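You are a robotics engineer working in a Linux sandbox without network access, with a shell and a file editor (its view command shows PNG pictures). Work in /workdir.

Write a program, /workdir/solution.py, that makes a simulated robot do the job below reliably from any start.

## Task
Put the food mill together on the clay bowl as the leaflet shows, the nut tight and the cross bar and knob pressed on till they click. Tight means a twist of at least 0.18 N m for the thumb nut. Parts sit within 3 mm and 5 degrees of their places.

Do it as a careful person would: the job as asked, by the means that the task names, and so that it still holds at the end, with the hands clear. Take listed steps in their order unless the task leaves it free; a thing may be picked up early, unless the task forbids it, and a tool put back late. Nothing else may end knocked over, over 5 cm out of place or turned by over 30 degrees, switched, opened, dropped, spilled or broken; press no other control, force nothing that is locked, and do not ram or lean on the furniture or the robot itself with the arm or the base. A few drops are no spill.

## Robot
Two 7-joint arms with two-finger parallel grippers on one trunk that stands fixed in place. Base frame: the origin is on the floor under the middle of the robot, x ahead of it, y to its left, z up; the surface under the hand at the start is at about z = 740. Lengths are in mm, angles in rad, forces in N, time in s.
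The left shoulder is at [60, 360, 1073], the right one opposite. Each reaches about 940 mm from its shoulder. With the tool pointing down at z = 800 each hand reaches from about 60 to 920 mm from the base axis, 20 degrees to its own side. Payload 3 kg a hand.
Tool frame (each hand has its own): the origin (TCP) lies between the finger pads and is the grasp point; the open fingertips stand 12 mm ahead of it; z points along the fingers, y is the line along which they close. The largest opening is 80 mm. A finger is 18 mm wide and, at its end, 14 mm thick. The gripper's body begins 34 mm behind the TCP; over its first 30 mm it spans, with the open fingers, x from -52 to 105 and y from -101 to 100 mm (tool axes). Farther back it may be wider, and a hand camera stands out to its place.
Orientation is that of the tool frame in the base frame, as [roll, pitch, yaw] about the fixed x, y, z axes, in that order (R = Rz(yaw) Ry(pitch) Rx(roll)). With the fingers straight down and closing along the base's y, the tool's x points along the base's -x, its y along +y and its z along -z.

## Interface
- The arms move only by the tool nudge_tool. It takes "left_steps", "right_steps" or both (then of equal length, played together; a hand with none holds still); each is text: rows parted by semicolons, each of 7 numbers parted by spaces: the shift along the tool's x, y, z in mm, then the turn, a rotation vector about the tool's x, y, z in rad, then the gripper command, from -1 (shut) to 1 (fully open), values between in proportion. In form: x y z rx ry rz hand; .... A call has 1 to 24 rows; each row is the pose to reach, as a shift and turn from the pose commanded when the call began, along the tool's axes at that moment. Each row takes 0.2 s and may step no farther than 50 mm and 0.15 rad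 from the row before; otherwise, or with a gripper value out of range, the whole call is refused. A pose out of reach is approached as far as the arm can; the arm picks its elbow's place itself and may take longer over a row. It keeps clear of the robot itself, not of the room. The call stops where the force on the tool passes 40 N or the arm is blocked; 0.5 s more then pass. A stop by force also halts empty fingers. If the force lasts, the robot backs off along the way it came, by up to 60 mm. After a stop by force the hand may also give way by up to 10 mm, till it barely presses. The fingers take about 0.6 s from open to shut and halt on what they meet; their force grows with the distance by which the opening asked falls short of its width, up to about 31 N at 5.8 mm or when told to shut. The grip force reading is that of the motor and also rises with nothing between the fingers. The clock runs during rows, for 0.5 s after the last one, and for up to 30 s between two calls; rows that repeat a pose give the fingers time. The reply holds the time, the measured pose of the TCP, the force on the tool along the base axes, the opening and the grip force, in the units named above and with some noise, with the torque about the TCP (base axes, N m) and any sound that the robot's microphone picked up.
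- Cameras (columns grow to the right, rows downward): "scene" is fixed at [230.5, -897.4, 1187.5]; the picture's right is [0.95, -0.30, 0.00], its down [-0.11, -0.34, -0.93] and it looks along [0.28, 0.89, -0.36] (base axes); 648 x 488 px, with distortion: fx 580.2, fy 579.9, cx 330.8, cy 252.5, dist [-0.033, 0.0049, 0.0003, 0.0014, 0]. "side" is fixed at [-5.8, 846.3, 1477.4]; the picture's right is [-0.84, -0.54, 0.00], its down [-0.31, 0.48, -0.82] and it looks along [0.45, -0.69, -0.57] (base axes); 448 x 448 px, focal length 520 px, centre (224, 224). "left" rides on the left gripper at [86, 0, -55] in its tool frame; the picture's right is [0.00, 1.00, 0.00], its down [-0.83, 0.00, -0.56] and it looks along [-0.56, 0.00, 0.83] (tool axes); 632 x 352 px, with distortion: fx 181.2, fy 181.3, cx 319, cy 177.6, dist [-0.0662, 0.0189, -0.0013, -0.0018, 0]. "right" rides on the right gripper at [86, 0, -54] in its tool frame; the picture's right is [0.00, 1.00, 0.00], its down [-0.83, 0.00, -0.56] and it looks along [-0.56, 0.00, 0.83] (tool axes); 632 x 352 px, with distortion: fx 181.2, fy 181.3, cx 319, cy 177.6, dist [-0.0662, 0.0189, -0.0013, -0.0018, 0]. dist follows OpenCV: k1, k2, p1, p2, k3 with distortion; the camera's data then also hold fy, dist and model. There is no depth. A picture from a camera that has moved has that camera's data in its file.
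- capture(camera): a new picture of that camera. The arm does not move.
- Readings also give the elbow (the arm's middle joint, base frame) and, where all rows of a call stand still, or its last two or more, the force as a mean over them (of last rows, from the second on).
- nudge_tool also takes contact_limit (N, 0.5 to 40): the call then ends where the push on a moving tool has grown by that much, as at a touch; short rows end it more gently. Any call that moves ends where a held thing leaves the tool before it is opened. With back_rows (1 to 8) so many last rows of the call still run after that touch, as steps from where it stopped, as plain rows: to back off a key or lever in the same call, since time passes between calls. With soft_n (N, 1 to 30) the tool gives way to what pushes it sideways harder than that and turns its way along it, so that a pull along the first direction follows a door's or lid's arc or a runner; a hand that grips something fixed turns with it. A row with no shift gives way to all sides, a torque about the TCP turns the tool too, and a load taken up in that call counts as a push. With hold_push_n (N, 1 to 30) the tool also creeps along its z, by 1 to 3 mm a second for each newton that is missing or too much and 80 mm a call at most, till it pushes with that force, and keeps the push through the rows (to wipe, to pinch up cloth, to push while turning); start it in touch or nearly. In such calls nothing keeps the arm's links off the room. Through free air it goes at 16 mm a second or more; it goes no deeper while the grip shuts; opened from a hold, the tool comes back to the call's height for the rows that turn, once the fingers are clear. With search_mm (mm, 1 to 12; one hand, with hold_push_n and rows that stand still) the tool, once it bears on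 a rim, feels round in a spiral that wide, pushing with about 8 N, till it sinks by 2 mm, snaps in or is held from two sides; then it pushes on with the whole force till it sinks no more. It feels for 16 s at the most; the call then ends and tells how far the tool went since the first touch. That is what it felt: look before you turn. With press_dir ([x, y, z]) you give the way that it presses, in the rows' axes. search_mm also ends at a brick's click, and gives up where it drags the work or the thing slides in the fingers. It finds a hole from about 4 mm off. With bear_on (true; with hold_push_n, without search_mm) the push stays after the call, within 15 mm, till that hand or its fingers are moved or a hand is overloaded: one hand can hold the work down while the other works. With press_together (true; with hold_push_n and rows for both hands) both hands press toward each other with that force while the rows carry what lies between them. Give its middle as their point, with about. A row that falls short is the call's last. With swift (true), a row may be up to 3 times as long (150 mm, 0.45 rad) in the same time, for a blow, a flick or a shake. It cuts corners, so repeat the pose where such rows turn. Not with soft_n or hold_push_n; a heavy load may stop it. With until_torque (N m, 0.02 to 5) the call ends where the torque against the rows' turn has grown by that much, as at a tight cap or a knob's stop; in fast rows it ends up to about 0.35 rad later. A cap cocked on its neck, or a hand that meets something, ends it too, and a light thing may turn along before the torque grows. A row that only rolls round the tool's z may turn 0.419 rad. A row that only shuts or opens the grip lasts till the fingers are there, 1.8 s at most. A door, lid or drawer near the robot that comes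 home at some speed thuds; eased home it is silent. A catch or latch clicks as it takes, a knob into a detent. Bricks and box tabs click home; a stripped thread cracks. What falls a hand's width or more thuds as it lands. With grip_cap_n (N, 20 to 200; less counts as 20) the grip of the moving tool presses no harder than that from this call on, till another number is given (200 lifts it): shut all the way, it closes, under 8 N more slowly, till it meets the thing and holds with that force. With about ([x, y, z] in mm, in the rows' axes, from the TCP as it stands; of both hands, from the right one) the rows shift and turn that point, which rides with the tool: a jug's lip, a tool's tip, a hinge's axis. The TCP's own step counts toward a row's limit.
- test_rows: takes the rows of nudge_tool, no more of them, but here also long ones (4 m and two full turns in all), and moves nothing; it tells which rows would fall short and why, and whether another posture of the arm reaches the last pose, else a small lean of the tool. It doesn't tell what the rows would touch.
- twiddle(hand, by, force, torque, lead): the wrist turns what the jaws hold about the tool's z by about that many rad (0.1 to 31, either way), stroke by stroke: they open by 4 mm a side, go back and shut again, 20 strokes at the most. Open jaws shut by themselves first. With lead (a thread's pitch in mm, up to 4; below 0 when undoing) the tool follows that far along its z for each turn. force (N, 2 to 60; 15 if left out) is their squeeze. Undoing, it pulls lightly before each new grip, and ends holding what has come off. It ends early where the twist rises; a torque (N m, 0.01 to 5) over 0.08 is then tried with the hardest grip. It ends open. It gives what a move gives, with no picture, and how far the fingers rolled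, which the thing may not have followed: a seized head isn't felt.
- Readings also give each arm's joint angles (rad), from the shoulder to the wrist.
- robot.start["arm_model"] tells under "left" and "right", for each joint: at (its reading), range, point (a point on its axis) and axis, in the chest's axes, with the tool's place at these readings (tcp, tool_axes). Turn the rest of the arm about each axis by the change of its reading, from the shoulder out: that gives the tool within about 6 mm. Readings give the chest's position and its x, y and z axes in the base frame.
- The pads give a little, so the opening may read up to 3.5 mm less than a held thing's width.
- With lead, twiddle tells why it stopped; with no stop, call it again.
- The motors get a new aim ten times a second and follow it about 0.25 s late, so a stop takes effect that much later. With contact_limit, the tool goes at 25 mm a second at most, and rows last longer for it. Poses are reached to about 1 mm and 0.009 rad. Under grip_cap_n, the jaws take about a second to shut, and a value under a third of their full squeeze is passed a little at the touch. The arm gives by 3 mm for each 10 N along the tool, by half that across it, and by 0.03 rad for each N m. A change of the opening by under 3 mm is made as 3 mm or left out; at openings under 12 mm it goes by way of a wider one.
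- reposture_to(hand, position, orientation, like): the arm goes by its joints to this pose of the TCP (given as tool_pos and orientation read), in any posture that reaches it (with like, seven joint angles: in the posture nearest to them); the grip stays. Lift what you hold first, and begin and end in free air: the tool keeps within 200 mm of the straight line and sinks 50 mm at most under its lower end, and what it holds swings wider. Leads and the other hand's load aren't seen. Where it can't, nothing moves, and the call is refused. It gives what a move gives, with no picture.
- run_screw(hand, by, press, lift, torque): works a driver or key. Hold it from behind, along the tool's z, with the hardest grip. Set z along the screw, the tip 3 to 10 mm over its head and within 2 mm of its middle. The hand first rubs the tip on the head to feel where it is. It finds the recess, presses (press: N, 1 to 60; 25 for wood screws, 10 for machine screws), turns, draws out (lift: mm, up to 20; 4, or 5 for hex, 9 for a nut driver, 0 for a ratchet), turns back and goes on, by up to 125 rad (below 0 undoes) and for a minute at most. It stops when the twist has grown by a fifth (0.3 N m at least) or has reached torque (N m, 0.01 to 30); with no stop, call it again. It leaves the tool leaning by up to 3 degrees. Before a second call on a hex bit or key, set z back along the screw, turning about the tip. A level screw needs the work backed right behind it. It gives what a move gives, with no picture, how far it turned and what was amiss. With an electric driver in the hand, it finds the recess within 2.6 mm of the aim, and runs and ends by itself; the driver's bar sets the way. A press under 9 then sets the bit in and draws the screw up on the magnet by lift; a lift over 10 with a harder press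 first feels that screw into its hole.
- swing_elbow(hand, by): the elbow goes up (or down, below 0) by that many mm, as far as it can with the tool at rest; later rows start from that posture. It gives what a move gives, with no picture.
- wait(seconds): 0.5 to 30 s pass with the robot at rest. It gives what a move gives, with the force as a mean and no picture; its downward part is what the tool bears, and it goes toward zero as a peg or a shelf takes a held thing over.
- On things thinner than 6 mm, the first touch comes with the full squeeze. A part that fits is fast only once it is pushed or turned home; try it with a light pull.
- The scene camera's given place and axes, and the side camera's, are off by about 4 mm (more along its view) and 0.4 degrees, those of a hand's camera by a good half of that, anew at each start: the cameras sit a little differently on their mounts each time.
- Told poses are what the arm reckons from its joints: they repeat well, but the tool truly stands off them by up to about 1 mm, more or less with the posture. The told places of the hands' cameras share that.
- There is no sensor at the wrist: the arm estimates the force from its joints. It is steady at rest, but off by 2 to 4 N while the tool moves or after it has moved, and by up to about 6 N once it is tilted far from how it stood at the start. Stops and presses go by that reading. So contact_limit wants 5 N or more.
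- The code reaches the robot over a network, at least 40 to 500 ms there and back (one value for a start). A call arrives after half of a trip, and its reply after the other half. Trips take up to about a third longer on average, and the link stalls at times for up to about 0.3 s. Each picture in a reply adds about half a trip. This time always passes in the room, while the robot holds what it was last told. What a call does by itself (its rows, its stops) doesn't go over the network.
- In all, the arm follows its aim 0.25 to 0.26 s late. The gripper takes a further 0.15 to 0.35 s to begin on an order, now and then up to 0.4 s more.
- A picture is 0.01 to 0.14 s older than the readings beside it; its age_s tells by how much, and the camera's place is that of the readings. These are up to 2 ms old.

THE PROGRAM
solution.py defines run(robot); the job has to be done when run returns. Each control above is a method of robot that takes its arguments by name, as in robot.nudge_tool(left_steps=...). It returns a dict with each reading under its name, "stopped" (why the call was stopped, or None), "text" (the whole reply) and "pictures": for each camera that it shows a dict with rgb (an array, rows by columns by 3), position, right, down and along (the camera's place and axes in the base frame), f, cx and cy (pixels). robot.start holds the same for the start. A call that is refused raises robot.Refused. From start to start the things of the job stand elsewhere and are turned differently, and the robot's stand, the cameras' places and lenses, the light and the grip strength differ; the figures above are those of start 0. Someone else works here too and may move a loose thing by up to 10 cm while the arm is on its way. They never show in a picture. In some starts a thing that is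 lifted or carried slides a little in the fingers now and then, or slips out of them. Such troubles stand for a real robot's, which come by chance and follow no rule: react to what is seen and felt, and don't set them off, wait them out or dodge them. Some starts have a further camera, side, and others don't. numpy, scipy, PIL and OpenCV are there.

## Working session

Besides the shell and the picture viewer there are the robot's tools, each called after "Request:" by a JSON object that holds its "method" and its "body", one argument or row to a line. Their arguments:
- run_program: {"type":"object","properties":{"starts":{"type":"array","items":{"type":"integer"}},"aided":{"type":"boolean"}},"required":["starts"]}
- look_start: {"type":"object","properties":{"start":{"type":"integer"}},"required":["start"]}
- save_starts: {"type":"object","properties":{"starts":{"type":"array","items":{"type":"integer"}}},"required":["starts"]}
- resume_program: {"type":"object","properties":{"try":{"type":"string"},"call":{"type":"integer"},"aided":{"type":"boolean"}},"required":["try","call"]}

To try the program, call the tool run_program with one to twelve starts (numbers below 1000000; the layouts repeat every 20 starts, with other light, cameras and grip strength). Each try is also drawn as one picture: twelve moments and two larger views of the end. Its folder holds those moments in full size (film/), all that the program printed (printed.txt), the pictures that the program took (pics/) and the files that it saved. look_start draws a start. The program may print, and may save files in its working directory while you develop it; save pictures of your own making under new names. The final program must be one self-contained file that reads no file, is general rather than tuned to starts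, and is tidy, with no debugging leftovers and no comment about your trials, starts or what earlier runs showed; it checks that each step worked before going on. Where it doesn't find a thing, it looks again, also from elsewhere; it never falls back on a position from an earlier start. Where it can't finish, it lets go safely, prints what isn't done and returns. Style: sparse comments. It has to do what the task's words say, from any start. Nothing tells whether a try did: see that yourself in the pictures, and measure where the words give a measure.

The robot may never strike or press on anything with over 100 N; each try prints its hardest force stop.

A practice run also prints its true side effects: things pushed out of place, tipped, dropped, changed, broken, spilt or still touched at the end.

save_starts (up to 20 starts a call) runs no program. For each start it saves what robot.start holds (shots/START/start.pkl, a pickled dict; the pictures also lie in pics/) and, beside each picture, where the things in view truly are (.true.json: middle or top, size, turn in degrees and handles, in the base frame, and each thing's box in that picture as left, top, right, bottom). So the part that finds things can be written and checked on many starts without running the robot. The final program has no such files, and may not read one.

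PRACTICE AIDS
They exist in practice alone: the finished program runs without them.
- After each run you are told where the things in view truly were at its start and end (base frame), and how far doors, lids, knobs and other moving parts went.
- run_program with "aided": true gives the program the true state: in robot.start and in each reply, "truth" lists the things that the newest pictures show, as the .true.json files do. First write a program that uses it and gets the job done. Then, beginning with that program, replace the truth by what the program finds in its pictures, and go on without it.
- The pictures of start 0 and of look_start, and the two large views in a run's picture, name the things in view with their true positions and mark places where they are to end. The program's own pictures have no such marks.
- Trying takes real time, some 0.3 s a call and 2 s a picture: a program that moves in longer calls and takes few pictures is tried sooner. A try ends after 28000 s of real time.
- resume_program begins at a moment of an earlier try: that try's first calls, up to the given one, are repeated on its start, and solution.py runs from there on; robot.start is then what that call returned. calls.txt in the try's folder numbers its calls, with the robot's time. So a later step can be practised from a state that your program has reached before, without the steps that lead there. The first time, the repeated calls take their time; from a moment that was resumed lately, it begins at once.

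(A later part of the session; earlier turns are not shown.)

```bash
cd /workdir && ls -la . src dev tmp | head -120 && wc -l src/*.py
```

```text
.:
total 80
drwxr-xr-x  9 agent agent  4096 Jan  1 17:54 .
drwxr-xr-x 22 root  root   4096 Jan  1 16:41 ..
drwxr-xr-x  2 agent agent  4096 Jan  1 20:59 dev
drwxr-xr-x  2 agent agent  4096 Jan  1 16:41 pics
drwxr-xr-x 40 agent agent  4096 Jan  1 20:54 runs
drwxr-xr-x 22 agent agent  4096 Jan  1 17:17 shots
-rw-r--r--  1 agent agent 36298 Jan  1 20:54 solution.py
drwxr-xr-x  2 agent agent  4096 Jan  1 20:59 src
drwxr-xr-x  3 agent agent  4096 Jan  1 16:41 start0
drwxr-xr-x  2 agent agent  4096 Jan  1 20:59 tmp

dev:
total 96
drwxr-xr-x 2 agent agent 4096 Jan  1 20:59 .
drwxr-xr-x 9 agent agent 4096 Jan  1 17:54 ..
-rw-r--r-- 1 agent agent 2940 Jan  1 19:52 arm1.py
-rw-r--r-- 1 agent agent 3832 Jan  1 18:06 base0.py
-rw-r--r-- 1 agent agent  380 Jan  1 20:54 build.py
-rw-r--r-- 1 agent agent  489 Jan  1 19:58 data.py
-rw-r--r-- 1 agent agent 5183 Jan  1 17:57 dims.py
-rw-r--r-- 1 agent agent  434 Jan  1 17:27 e1.py
-rw-r--r-- 1 agent agent 1724 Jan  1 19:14 e10.py
-rw-r--r-- 1 agent agent  628 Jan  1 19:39 e11.py
-rw-r--r-- 1 agent agent 1284 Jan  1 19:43 e12.py
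-rw-r--r-- 1 agent agent 1490 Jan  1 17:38 e2.py
-rw-r--r-- 1 agent agent 1403 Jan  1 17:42 e3.py
-rw-r--r-- 1 agent agent 1433 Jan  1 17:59 e4.py
-rw-r--r-- 1 agent agent 1531 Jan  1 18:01 e5.py
-rw-r--r-- 1 agent agent 1297 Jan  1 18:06 e6.py
-rw-r--r-- 1 agent agent  479 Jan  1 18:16 e7.py
-rw-r--r-- 1 agent agent 1043 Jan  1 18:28 e8.py
-rw-r--r-- 1 agent agent 1577 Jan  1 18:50 e9.py
-rw-r--r-- 1 agent agent 2861 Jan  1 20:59 hooks.py
-rw-r--r-- 1 agent agent 3157 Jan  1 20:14 lib.py
-rw-r--r-- 1 agent agent 1079 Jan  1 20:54 p1.py
-rw-r--r-- 1 agent agent 2378 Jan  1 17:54 vis0.py

src:
total 84
drwxr-xr-x 2 agent agent  4096 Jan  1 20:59 .
drwxr-xr-x 9 agent agent  4096 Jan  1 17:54 ..
-rw-r--r-- 1 agent agent  2205 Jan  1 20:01 a_geom.py
-rw-r--r-- 1 agent agent  5352 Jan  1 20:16 b_shape.py
-rw-r--r-- 1 agent agent  7507 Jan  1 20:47 c_parts.py
-rw-r--r-- 1 agent agent 14554 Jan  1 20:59 d_vision.py
-rw-r--r-- 1 agent agent  6534 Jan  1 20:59 e_arm.py
-rw-r--r-- 1 agent agent  4206 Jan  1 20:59 f_plan.py
-rw-r--r-- 1 agent agent 21697 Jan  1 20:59 g_job.py

tmp:
total 16936
drwxr-xr-x 2 agent agent    4096 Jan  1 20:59 .
drwxr-xr-x 9 agent agent    4096 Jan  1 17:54 ..
-rw-r--r-- 1 agent agent  424365 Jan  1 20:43 a.png
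-rw-r--r-- 1 agent agent    1034 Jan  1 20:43 a.py
-rw-r--r-- 1 agent agent    1346 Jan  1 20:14 b.py
-rw-r--r-- 1 agent agent    1592 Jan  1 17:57 cal.py
-rw-r--r-- 1 agent agent    1880 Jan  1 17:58 cal2.py
-rw-r--r-- 1 agent agent    1896 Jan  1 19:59 col.py
-rw-r--r-- 1 agent agent    1219 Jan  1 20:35 det.py
-rw-r--r-- 1 agent agent    1052 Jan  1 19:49 fing.py
-rw-r--r-- 1 agent agent    2438 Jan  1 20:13 fingfit.py
-rw-r--r-- 1 agent agent     457 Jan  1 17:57 fix11.pkl
-rw-r--r-- 1 agent agent 2656990 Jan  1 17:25 m0.png
-rw-r--r-- 1 agent agent 3535412 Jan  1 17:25 m12.png
-rw-r--r-- 1 agent agent  924184 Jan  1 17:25 m18.png
-rw-r--r-- 1 agent agent 2779266 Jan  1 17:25 m6.png
-rw-r--r-- 1 agent agent     677 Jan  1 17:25 mont.py
-rw-r--r-- 1 agent agent     626 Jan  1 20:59 o1.txt
-rw-r--r-- 1 agent agent     626 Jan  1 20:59 o2.txt
-rw-r--r-- 1 agent agent    2098 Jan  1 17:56 ortho.py
-rw-r--r-- 1 agent agent    1921 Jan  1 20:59 plan.py
-rw-r--r-- 1 agent agent     571 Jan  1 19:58 s1.py
-rw-r--r-- 1 agent agent 3446994 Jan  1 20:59 scene0.pkl
-rw-r--r-- 1 agent agent 3447250 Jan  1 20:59 scene10.pkl
-rw-r--r-- 1 agent agent    1574 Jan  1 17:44 show.py
-rw-r--r-- 1 agent agent     912 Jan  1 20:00 sp.py
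-rw-r--r-- 1 agent agent   32538 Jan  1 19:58 truth.pkl
-rw-r--r-- 1 agent agent     672 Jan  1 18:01 v.py
   91 src/a_geom.py
  112 src/b_shape.py
  144 src/c_parts.py
  262 src/d_vision.py
  149 src/e_arm.py
   84 src/f_plan.py
  442 src/g_job.py
 1284 total
```

```bash
cd /workdir && cat src/a_geom.py src/b_shape.py src/c_parts.py
```

```text
"""Assembles the food mill on the clay bowl. Lengths in mm, angles in rad, forces in N."""
import copy
import functools
import itertools
import math

import cv2
import numpy as np
from scipy import ndimage
from scipy.spatial.transform import Rotation

UP = np.array([0.0, 0.0, 1.0])
TABLE = 740.0


# ---------------------------------------------------------------- geometry

def vec(*values):
    return np.array(values, float)


def unit(v):
    return v / np.maximum(np.linalg.norm(v, axis=-1, keepdims=True), 1e-9)


def norm(v):
    return float(np.linalg.norm(v))


def wrap(angle, period=2 * math.pi):
    return (angle + period / 2) % period - period / 2


def heading(v):
    return math.atan2(v[1], v[0])


def level(angle):
    return vec(math.cos(angle), math.sin(angle), 0)


def turn(rotvec):
    return cv2.Rodrigues(np.asarray(rotvec, float))[0]


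def rotvec(matrix):
    return Rotation.from_matrix(matrix).as_rotvec()


class Pose:
    def __init__(self, p=(0, 0, 0), R=np.eye(3)):
        self.p, self.R = np.array(p, float), np.array(R, float)

    def __matmul__(self, other):
        return Pose(self(other.p), self.R @ other.R)

    def __call__(self, points):
        return np.asarray(points, float) @ self.R.T + self.p

    @property
    def inv(self):
        return Pose(-self.R.T @ self.p, self.R.T)

    @property
    def yaw(self):
        return math.atan2(self.R[1, 0] - self.R[0, 1], self.R[0, 0] + self.R[1, 1])

    @property
    def tilt(self):
        return math.acos(np.clip(self.R[2, 2], -1, 1))

    def moved(self, shift=(0, 0, 0), spin=(0, 0, 0)):
        return Pose(self.p + shift, turn(spin) @ self.R)

    def raised(self, dz):
        return self.moved(dz * UP)

    def at_height(self, z):
        return self.raised(z - self.p[2])

    def apart(self, other):
        return norm(self.p - other.p), norm(rotvec(self.R @ other.R.T))


def upright(p, yaw=0.0):
    return Pose(p, turn(yaw * UP))


def hand_pose(p, yaw, pitch=0.0, roll=0.0):
    """Fingers down, the camera looking along yaw; pitch swings the fingers on that way, roll to its left."""
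    return Pose(p, turn(yaw * UP) @ turn([0, -pitch, 0]) @ turn([roll, 0, 0]) @ np.diag([-1.0, 1, -1]))


# ---------------------------------------------------------------- edge models

class Shape:
    """The edges of a part in its own frame: z up its axis, the origin in its underside."""

    def __init__(self):
        self.points, self.tangents, self.facing = np.zeros((3, 0, 3))
        self.bands = np.zeros((0, 5))
        self.discs = np.zeros((0, 4))
        self.plates = []
        self.wells = []

    def curve(self, points, tangents, facing=None):
        facing = np.zeros_like(points) if facing is None else facing
        self.points = np.vstack([self.points, points])
        self.tangents = np.vstack([self.tangents, unit(tangents)])
        self.facing = np.vstack([self.facing, facing])
        return self

    def line(self, a, b, facing=(0, 0, 0), step=1.5):
        a, b = vec(*a), vec(*b)
        n = max(1, round((norm(b - a) - 1) / step))
        share = (np.arange(n)[:, None] + 1) / (n + 1)
        return self.curve(a + share * (b - a), np.tile(b - a, (n, 1)), np.tile(facing, (n, 1)))

    def ring(self, r, z, at=(0, 0), outward=0.0, span=(0, 2 * math.pi), rise=0.0):
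        n = max(4, int(np.clip(4 * round(r), 20, 140) * (span[1] - span[0]) / 2 / math.pi))
        share = (np.arange(n) + 0.5) / n
        a = span[0] + share * (span[1] - span[0])
        radial = np.c_[np.cos(a), np.sin(a), np.zeros(n)]
        along = np.cross(UP, radial) * r * (span[1] - span[0]) + rise * UP
        return self.curve(vec(*at, z) + r * radial + np.outer(share * rise, UP), along, outward * radial)

    def lathe(self, profile, at=(0, 0), solid=True, step=1.5):
        for (r0, z0), (r1, z1) in zip(profile, profile[1:]):
            if z1 > z0:
                n = max(1, round((z1 - z0) / step))
                share = (np.arange(n) + 0.5) / n
                rows = np.c_[np.tile(at, (n, 1)), r0 + share * (r1 - r0), z0 + share * (z1 - z0)]
                self.bands = np.vstack([self.bands, np.c_[rows, np.full(n, (r1 - r0) / (z1 - z0))]])
                if solid:
                    self.discs = np.vstack([self.discs, rows, [*at, r1, z1]])
        return self

    def outline(self, corners, z, step=1.5):
        for a, b in zip(corners, corners[1:] + corners[:1]):
            self.line((*a, z), (*b, z), step=step)
        return self

    def plate(self, corners, z0, z1, step=1.5):
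        """A convex plate; its corners run anticlockwise."""
        self.outline(corners, z1, step)
        for a, b in zip(corners, corners[1:] + corners[:1]):
            self.line((*a, z0), (*b, z0), unit(vec(b[1] - a[1], a[0] - b[0], 0)), step)
        self.plates.append((np.array(corners, float), z1))
        return self

    def hides(self, points, eye):
        rays = eye - points
        rise = np.where(np.abs(rays[:, 2]) < 1e-3, 1e-3, rays[:, 2])

        def crossing(z):
            share = (z - points[:, 2, None]) / rise[:, None]
            between = (share * np.abs(rise[:, None]) > 0.4) & (share < 1)
            return points[:, None, :2] + share[..., None] * rays[:, None, :2], between

        xy, between = crossing(self.discs[:, 3])
        hidden = (between & (((xy - self.discs[:, :2]) ** 2).sum(2) < (self.discs[:, 2] - 0.25) ** 2)).any(1)
        for corners, z in self.plates:
            xy, between = crossing(z)
            side, off = unit(np.roll(corners, -1, 0) - corners), xy - corners
            hidden |= between[:, 0] & (side[:, 0] * off[..., 1] - side[:, 1] * off[..., 0] > -0.3).all(1)
        for r_in, r_out, z in self.wells:
            xy, between = crossing(z)
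            inside = np.hypot(points[:, 0], points[:, 1]) < r_in
            reach = np.linalg.norm(xy[:, 0], axis=1)
            hidden |= between[:, 0] & np.where(inside, reach > r_in - 1, reach < r_out + 1)
        return hidden

    def edges(self, eye):
        """Points and tangents of all edges as seen from the eye, and which of them show."""
        at, r, z, slope = self.bands[:, :2], *self.bands[:, 2:].T
        to_eye = eye[:2] - at
        cosine = (r + slope * (eye[2] - z)) / np.maximum(np.linalg.norm(to_eye, axis=1), 1e-6)
        points, tangents = [self.points], [self.tangents]
        shown = [((eye - self.points) * self.facing).sum(1) >= 0]
        for side in (-1, 1):
            a = np.arctan2(to_eye[:, 1], to_eye[:, 0]) + side * np.arccos(np.clip(cosine, -1, 1))
            points.append(np.c_[at[:, 0] + r * np.cos(a), at[:, 1] + r * np.sin(a), z])
            tangents.append(unit(np.cross(np.c_[np.cos(a), np.sin(a), -slope], eye - points[-1])))
            shown.append(np.abs(cosine) < 0.98)
        points = np.vstack(points)
        return points, np.vstack(tangents), np.hstack(shown) & ~self.hides(points, eye)


def box(x0, x1, y0, y1):
    return [(x0, y0), (x1, y0), (x1, y1), (x0, y1)]


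def slab(x0, x1, y0, y1, z, step=5):
    """Points on a level rectangle."""
    xs, ys = (np.linspace(a, b, math.ceil((b - a) / step) + 1) for a, b in ((x0, x1), (y0, y1)))
    return np.array(list(itertools.product(xs, ys, [z])))


def turned(profile, at=(0, 0), step=5):
    """Points on a turned surface."""
    line = np.vstack([np.linspace(a, b, math.ceil(math.dist(a, b) / step) + 1) for a, b in zip(profile, profile[1:])])
    return np.array([vec(*at, z) + r * level(a) for r, z in line
                     for a in np.linspace(0, 2 * math.pi, math.ceil(7 * r / step) + 2)[1:]])


# ---------------------------------------------------------------- the things

ROUND = 24
LYING = (math.pi / 2, 0, 0)
CRANK_PIN = 68.0
WALL_LEAN = 0.405


class Kind:
    """A thing's looks and bulk. Turns tells in how many yaws it is the same."""

    def __init__(self, name, colour, turns, shape, bulk, patch=None, heights=(0, 7), fallen=(),
                 slack=(5, 5, 2, 0.01, 0.01, 0.1), crisp=1.0):
        self.name, self.colour, self.turns, self.shape, self.bulk = name, colour, turns, shape, np.vstack(bulk)
        self.patch, self.slack, self.crisp = self.bulk if patch is None else patch, slack, crisp
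        self.middle = (self.bulk.min(0) + self.bulk.max(0)) / 2
        self.rests = []
        for spin, z in itertools.product(((0, 0, 0), *fallen), heights):
            pose = Pose(R=turn(spin))
            lowest = min(0, pose(self.bulk)[:, 2].min())
            self.rests.append(pose.moved(np.r_[-pose(self.middle)[:2], TABLE + z - lowest]))

    @functools.cache
    def template(self, rest):
        """The edges as seen from above, spots of the thing's colour, and a halo round them."""
        patch = rest(self.patch)
        points, tangents, shown = self.shape.edges(rest.inv(patch.mean(0) + 3000 * UP))
        picked = np.flatnonzero(shown)[::max(1, shown.sum() // 45)]
        tops = {tuple(cell): point for point in patch[patch[:, 2].argsort()] for cell in [(point[:2] / 4).round()]}
        tops = np.array([tops[cell] for cell in sorted(tops)])
        corners = cv2.convexHull(np.float32(tops[:, :2]))[:, 0]
        outline = np.vstack([np.linspace(a, b, math.ceil(math.dist(a, b) / 2), endpoint=False)
                             for a, b in zip(corners, np.roll(corners, -1, 0))])
        outward = unit(np.roll(outline, 2, 0) - np.roll(outline, -2, 0)) @ [[0, 1], [-1, 0]]
        halo = (outline + 7 * outward)[::max(1, len(outline) // 16)]
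        nearest = np.linalg.norm(halo[:, None] - tops[:, :2], axis=2).argmin(1)
        spots = np.vstack([np.random.default_rng(0).permutation(some)[:14] for some in (tops, patch)])
        spots -= 2 * unit(spots - patch.mean(0))
        return rest(points[picked]), tangents[picked] @ rest.R.T, spots, np.c_[halo, tops[nearest, 2]]

    def yaws(self, rest):
        if self.turns == ROUND and rest.tilt < 0.1:
            return [0.0]
        span = 2 * math.pi / (self.turns if rest.tilt < 0.1 else 1)
        return np.linspace(0, span, math.ceil(span * np.linalg.norm(self.bulk, axis=1).max() / 7), endpoint=False)


def bowl_kind():
    shape = Shape().ring(95.1, 79.5).ring(89.1, 79.5)
    return Kind("bowl", "clay", ROUND, shape, [turned([(50, 0), (80, 35), (95, 70), (95, 81), (89, 81)])],
                turned([(0, 8), (45, 8), (75, 38), (92, 80)]), heights=(0,))


def hopper_kind():
    shape = Shape().ring(82.4, 69.4).ring(48, 2.7)
    shape.wells.append((82.4, 86.5, 69.4))
    handle = slab(-11, 11, -190, -99, 66)
    bulk = [turned([(48, 2), (56, 2), (82.4, 64), (86.5, 69.4), (82.4, 69.4)]), handle + 8 * UP, handle - 12 * UP,
            slab(-5, 5, -99, -86, 69)]
    for k in (-1, 1):
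        shape.ring(86.5, 69.4, span=(k * 0.16, k * (math.pi - 0.16))[::k])
        shape.line((k * 103.3, -11.4, 69.4), (k * 103.3, 11.4, 69.4)).lathe([(3.5, 70), (3.5, 79)], (k * 95, 0))
        shape.line((k * 10.5, -108, 66), (k * 10.5, -180, 66), step=4)
        for y in (-11.4, 11.4):
            shape.line((k * 87, y, 69.4), (k * 103.3, y, 69.4))
        bulk += [slab(-8, 8, -11.4, 11.4, 69.4) + (k * 95, 0, 0), turned([(3.5, 72), (3.5, 81)], (k * 95, 0))]
    bulk += [upright((0, 0, 0), math.radians(a))(slab(68, 105, -7, 7, z)) for a in (-30, 90, 210) for z in (18, 32)]
    return Kind("hopper", "green", 1, shape, bulk, handle, heights=(0,))


def sieve_kind():
    shape = Shape().ring(54, 2.4).lathe([(6, 3), (6, 18)]).ring(6, 18.5).ring(3.9, 21)
    return Kind("sieve", "steel", ROUND, shape, [turned([(54, 0), (54, 2.4), (6, 2.4), (6, 21), (0, 21)])])


def paddle_kind():
    shape = Shape().lathe([(12.7, 12), (12.7, 26)]).ring(12.7, 27).lathe([(6, 26), (6, 74)]).ring(6, 74)
    shape.outline(box(-4.15, 4.15, -4.15, 4.15), 81.3).lathe([(3, 81), (3, 91)]).ring(1.9, 92)
    bulk = [turned([(12.7, 0), (12.7, 27), (6, 27), (6, 80), (3, 81), (3, 92)], step=4)]
    for start in (0, math.pi):
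        shape.ring(50, 2.1, span=(start, start + 2), rise=16.8)
        for a, z in ((start, 2.1), (start + 2, 18.9)):
            shape.line(15 * level(a) + z * UP, 49 * level(a) + z * UP)
        bulk += [[r * level(start + a) + (2.1 + 8.4 * a) * UP for r in range(15, 51, 5) for a in np.linspace(0, 2, r // 2)]]
    return Kind("paddle", "steel", 2, shape, bulk)


def spring_kind():
    shape = Shape().lathe([(9.5, 1), (9.5, 34)]).ring(9.5, 33.5).ring(9.5, 1)
    return Kind("spring", "coil", ROUND, shape, [turned([(9.7, 0), (9.7, 35), (7.5, 35)], step=3)], fallen=[LYING],
                slack=(0.4, 0.4, 0.1, 0.003, 0.003, 0.01), crisp=0.1)


def bar_kind():
    shape = Shape().plate(box(-103.4, 103.4, -12, 12), 0, 8, step=3)
    shape.ring(4.25, 8, (95, 0)).ring(4.25, 8, (-95, 0)).ring(6.8, 8)
    return Kind("bar", "green", 2, shape, [slab(-104, 104, -12, 12, z, 4) for z in (0, 8)], heights=(0, 15))


def crank_kind():
    pin = (CRANK_PIN, 0)
    shape = Shape().outline(box(-4.8, 4.8, -4.8, 4.8), 7.5).lathe([(4, 8), (4, 24)], pin).ring(4, 24.5, pin)
    shape.ring(2.5, 26, pin).line((-11, -5, 7.5), (-11, 5, 7.5)).line((78, -3, 7.5), (78, 3, 7.5))
    for k in (-1, 1):
        shape.line((-5, k * 10.6, 7.5), (73, k * 7.9, 7.5)).line((-5, k * 10.6, 0), (73, k * 7.9, 0), (0, k, 0))
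    shape.plates.append((np.array([(-10, -10.5), (77, -7.6), (77, 7.6), (-10, 10.5)]), 7.5))
    bulk = [slab(-11, 78, -9, 9, z, 4) for z in (0, 7.5)] + [turned([(4, 10), (4, 26)], pin, step=3)]
    return Kind("crank", "steel", 1, shape, bulk, heights=(0, 7, 15), slack=(5, 5, 4, 0.1, 0.1, 0.1))


def nut_kind():
    shape = Shape().ring(12.7, 15).ring(3.25, 15).lathe([(12.7, 0), (12.7, 15)]).ring(12.7, 0)
    return Kind("nut", "brass", ROUND, shape, [turned([(12.7, 0), (12.7, 15), (4, 15)], step=3)])


def knob_kind():
    profile = [(11.7, 0), (11.7, 18.6), (15.6, 24.3), (15.6, 32), (15, 36), (12.5, 38)]
    shape = Shape().lathe(profile, step=2).ring(11.7, 0).ring(15.6, 32).ring(15, 36).ring(12.5, 38)
    return Kind("knob", "green", ROUND, shape, [turned(profile + [(0, 38)], step=3)])


def board_kind():
    shape = Shape().outline(box(-135, 135, -75, 75), 7, step=8)
    top = slab(-135, 135, -75, 75, 7)
    bulk = [top, turned([(6, 7), (6, 17), (0, 17)], (100, -41))]
    for x in (-85, -35, 40):
        shape.line((x - 4, -66, 15), (x - 4, 66, 15), step=8).line((x + 4, -66, 15), (x + 4, 66, 15), step=8)
        bulk.append(slab(x - 4, x + 4, -71, 71, 15))
    return Kind("board", "wood", 1, shape, bulk, top, heights=(0,))


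def leaflet_kind():
    lean = Pose((0, -96.5, 3), turn([1.05, 0, 0]))
    shape = Shape().line((-210, -96.5, 3), (210, -96.5, 3), step=10)
    for x in (-210, 210):
        shape.line(lean((x, 0, 0)), lean((x, 130, 0)), step=10)
    bulk = [lean(slab(-211, 211, 0, 303, 0, 8)), slab(-211, 211, -96, 96, 4, 12)]
    return Kind("leaflet", "steel", 1, shape, bulk, lean(slab(-210, 210, 0, 40, 0)), heights=(0,))


BOWL, HOPPER, SIEVE, PADDLE, SPRING = bowl_kind(), hopper_kind(), sieve_kind(), paddle_kind(), spring_kind()
BAR, CRANK, NUT, KNOB, BOARD, LEAFLET = bar_kind(), crank_kind(), nut_kind(), knob_kind(), board_kind(), leaflet_kind()
```

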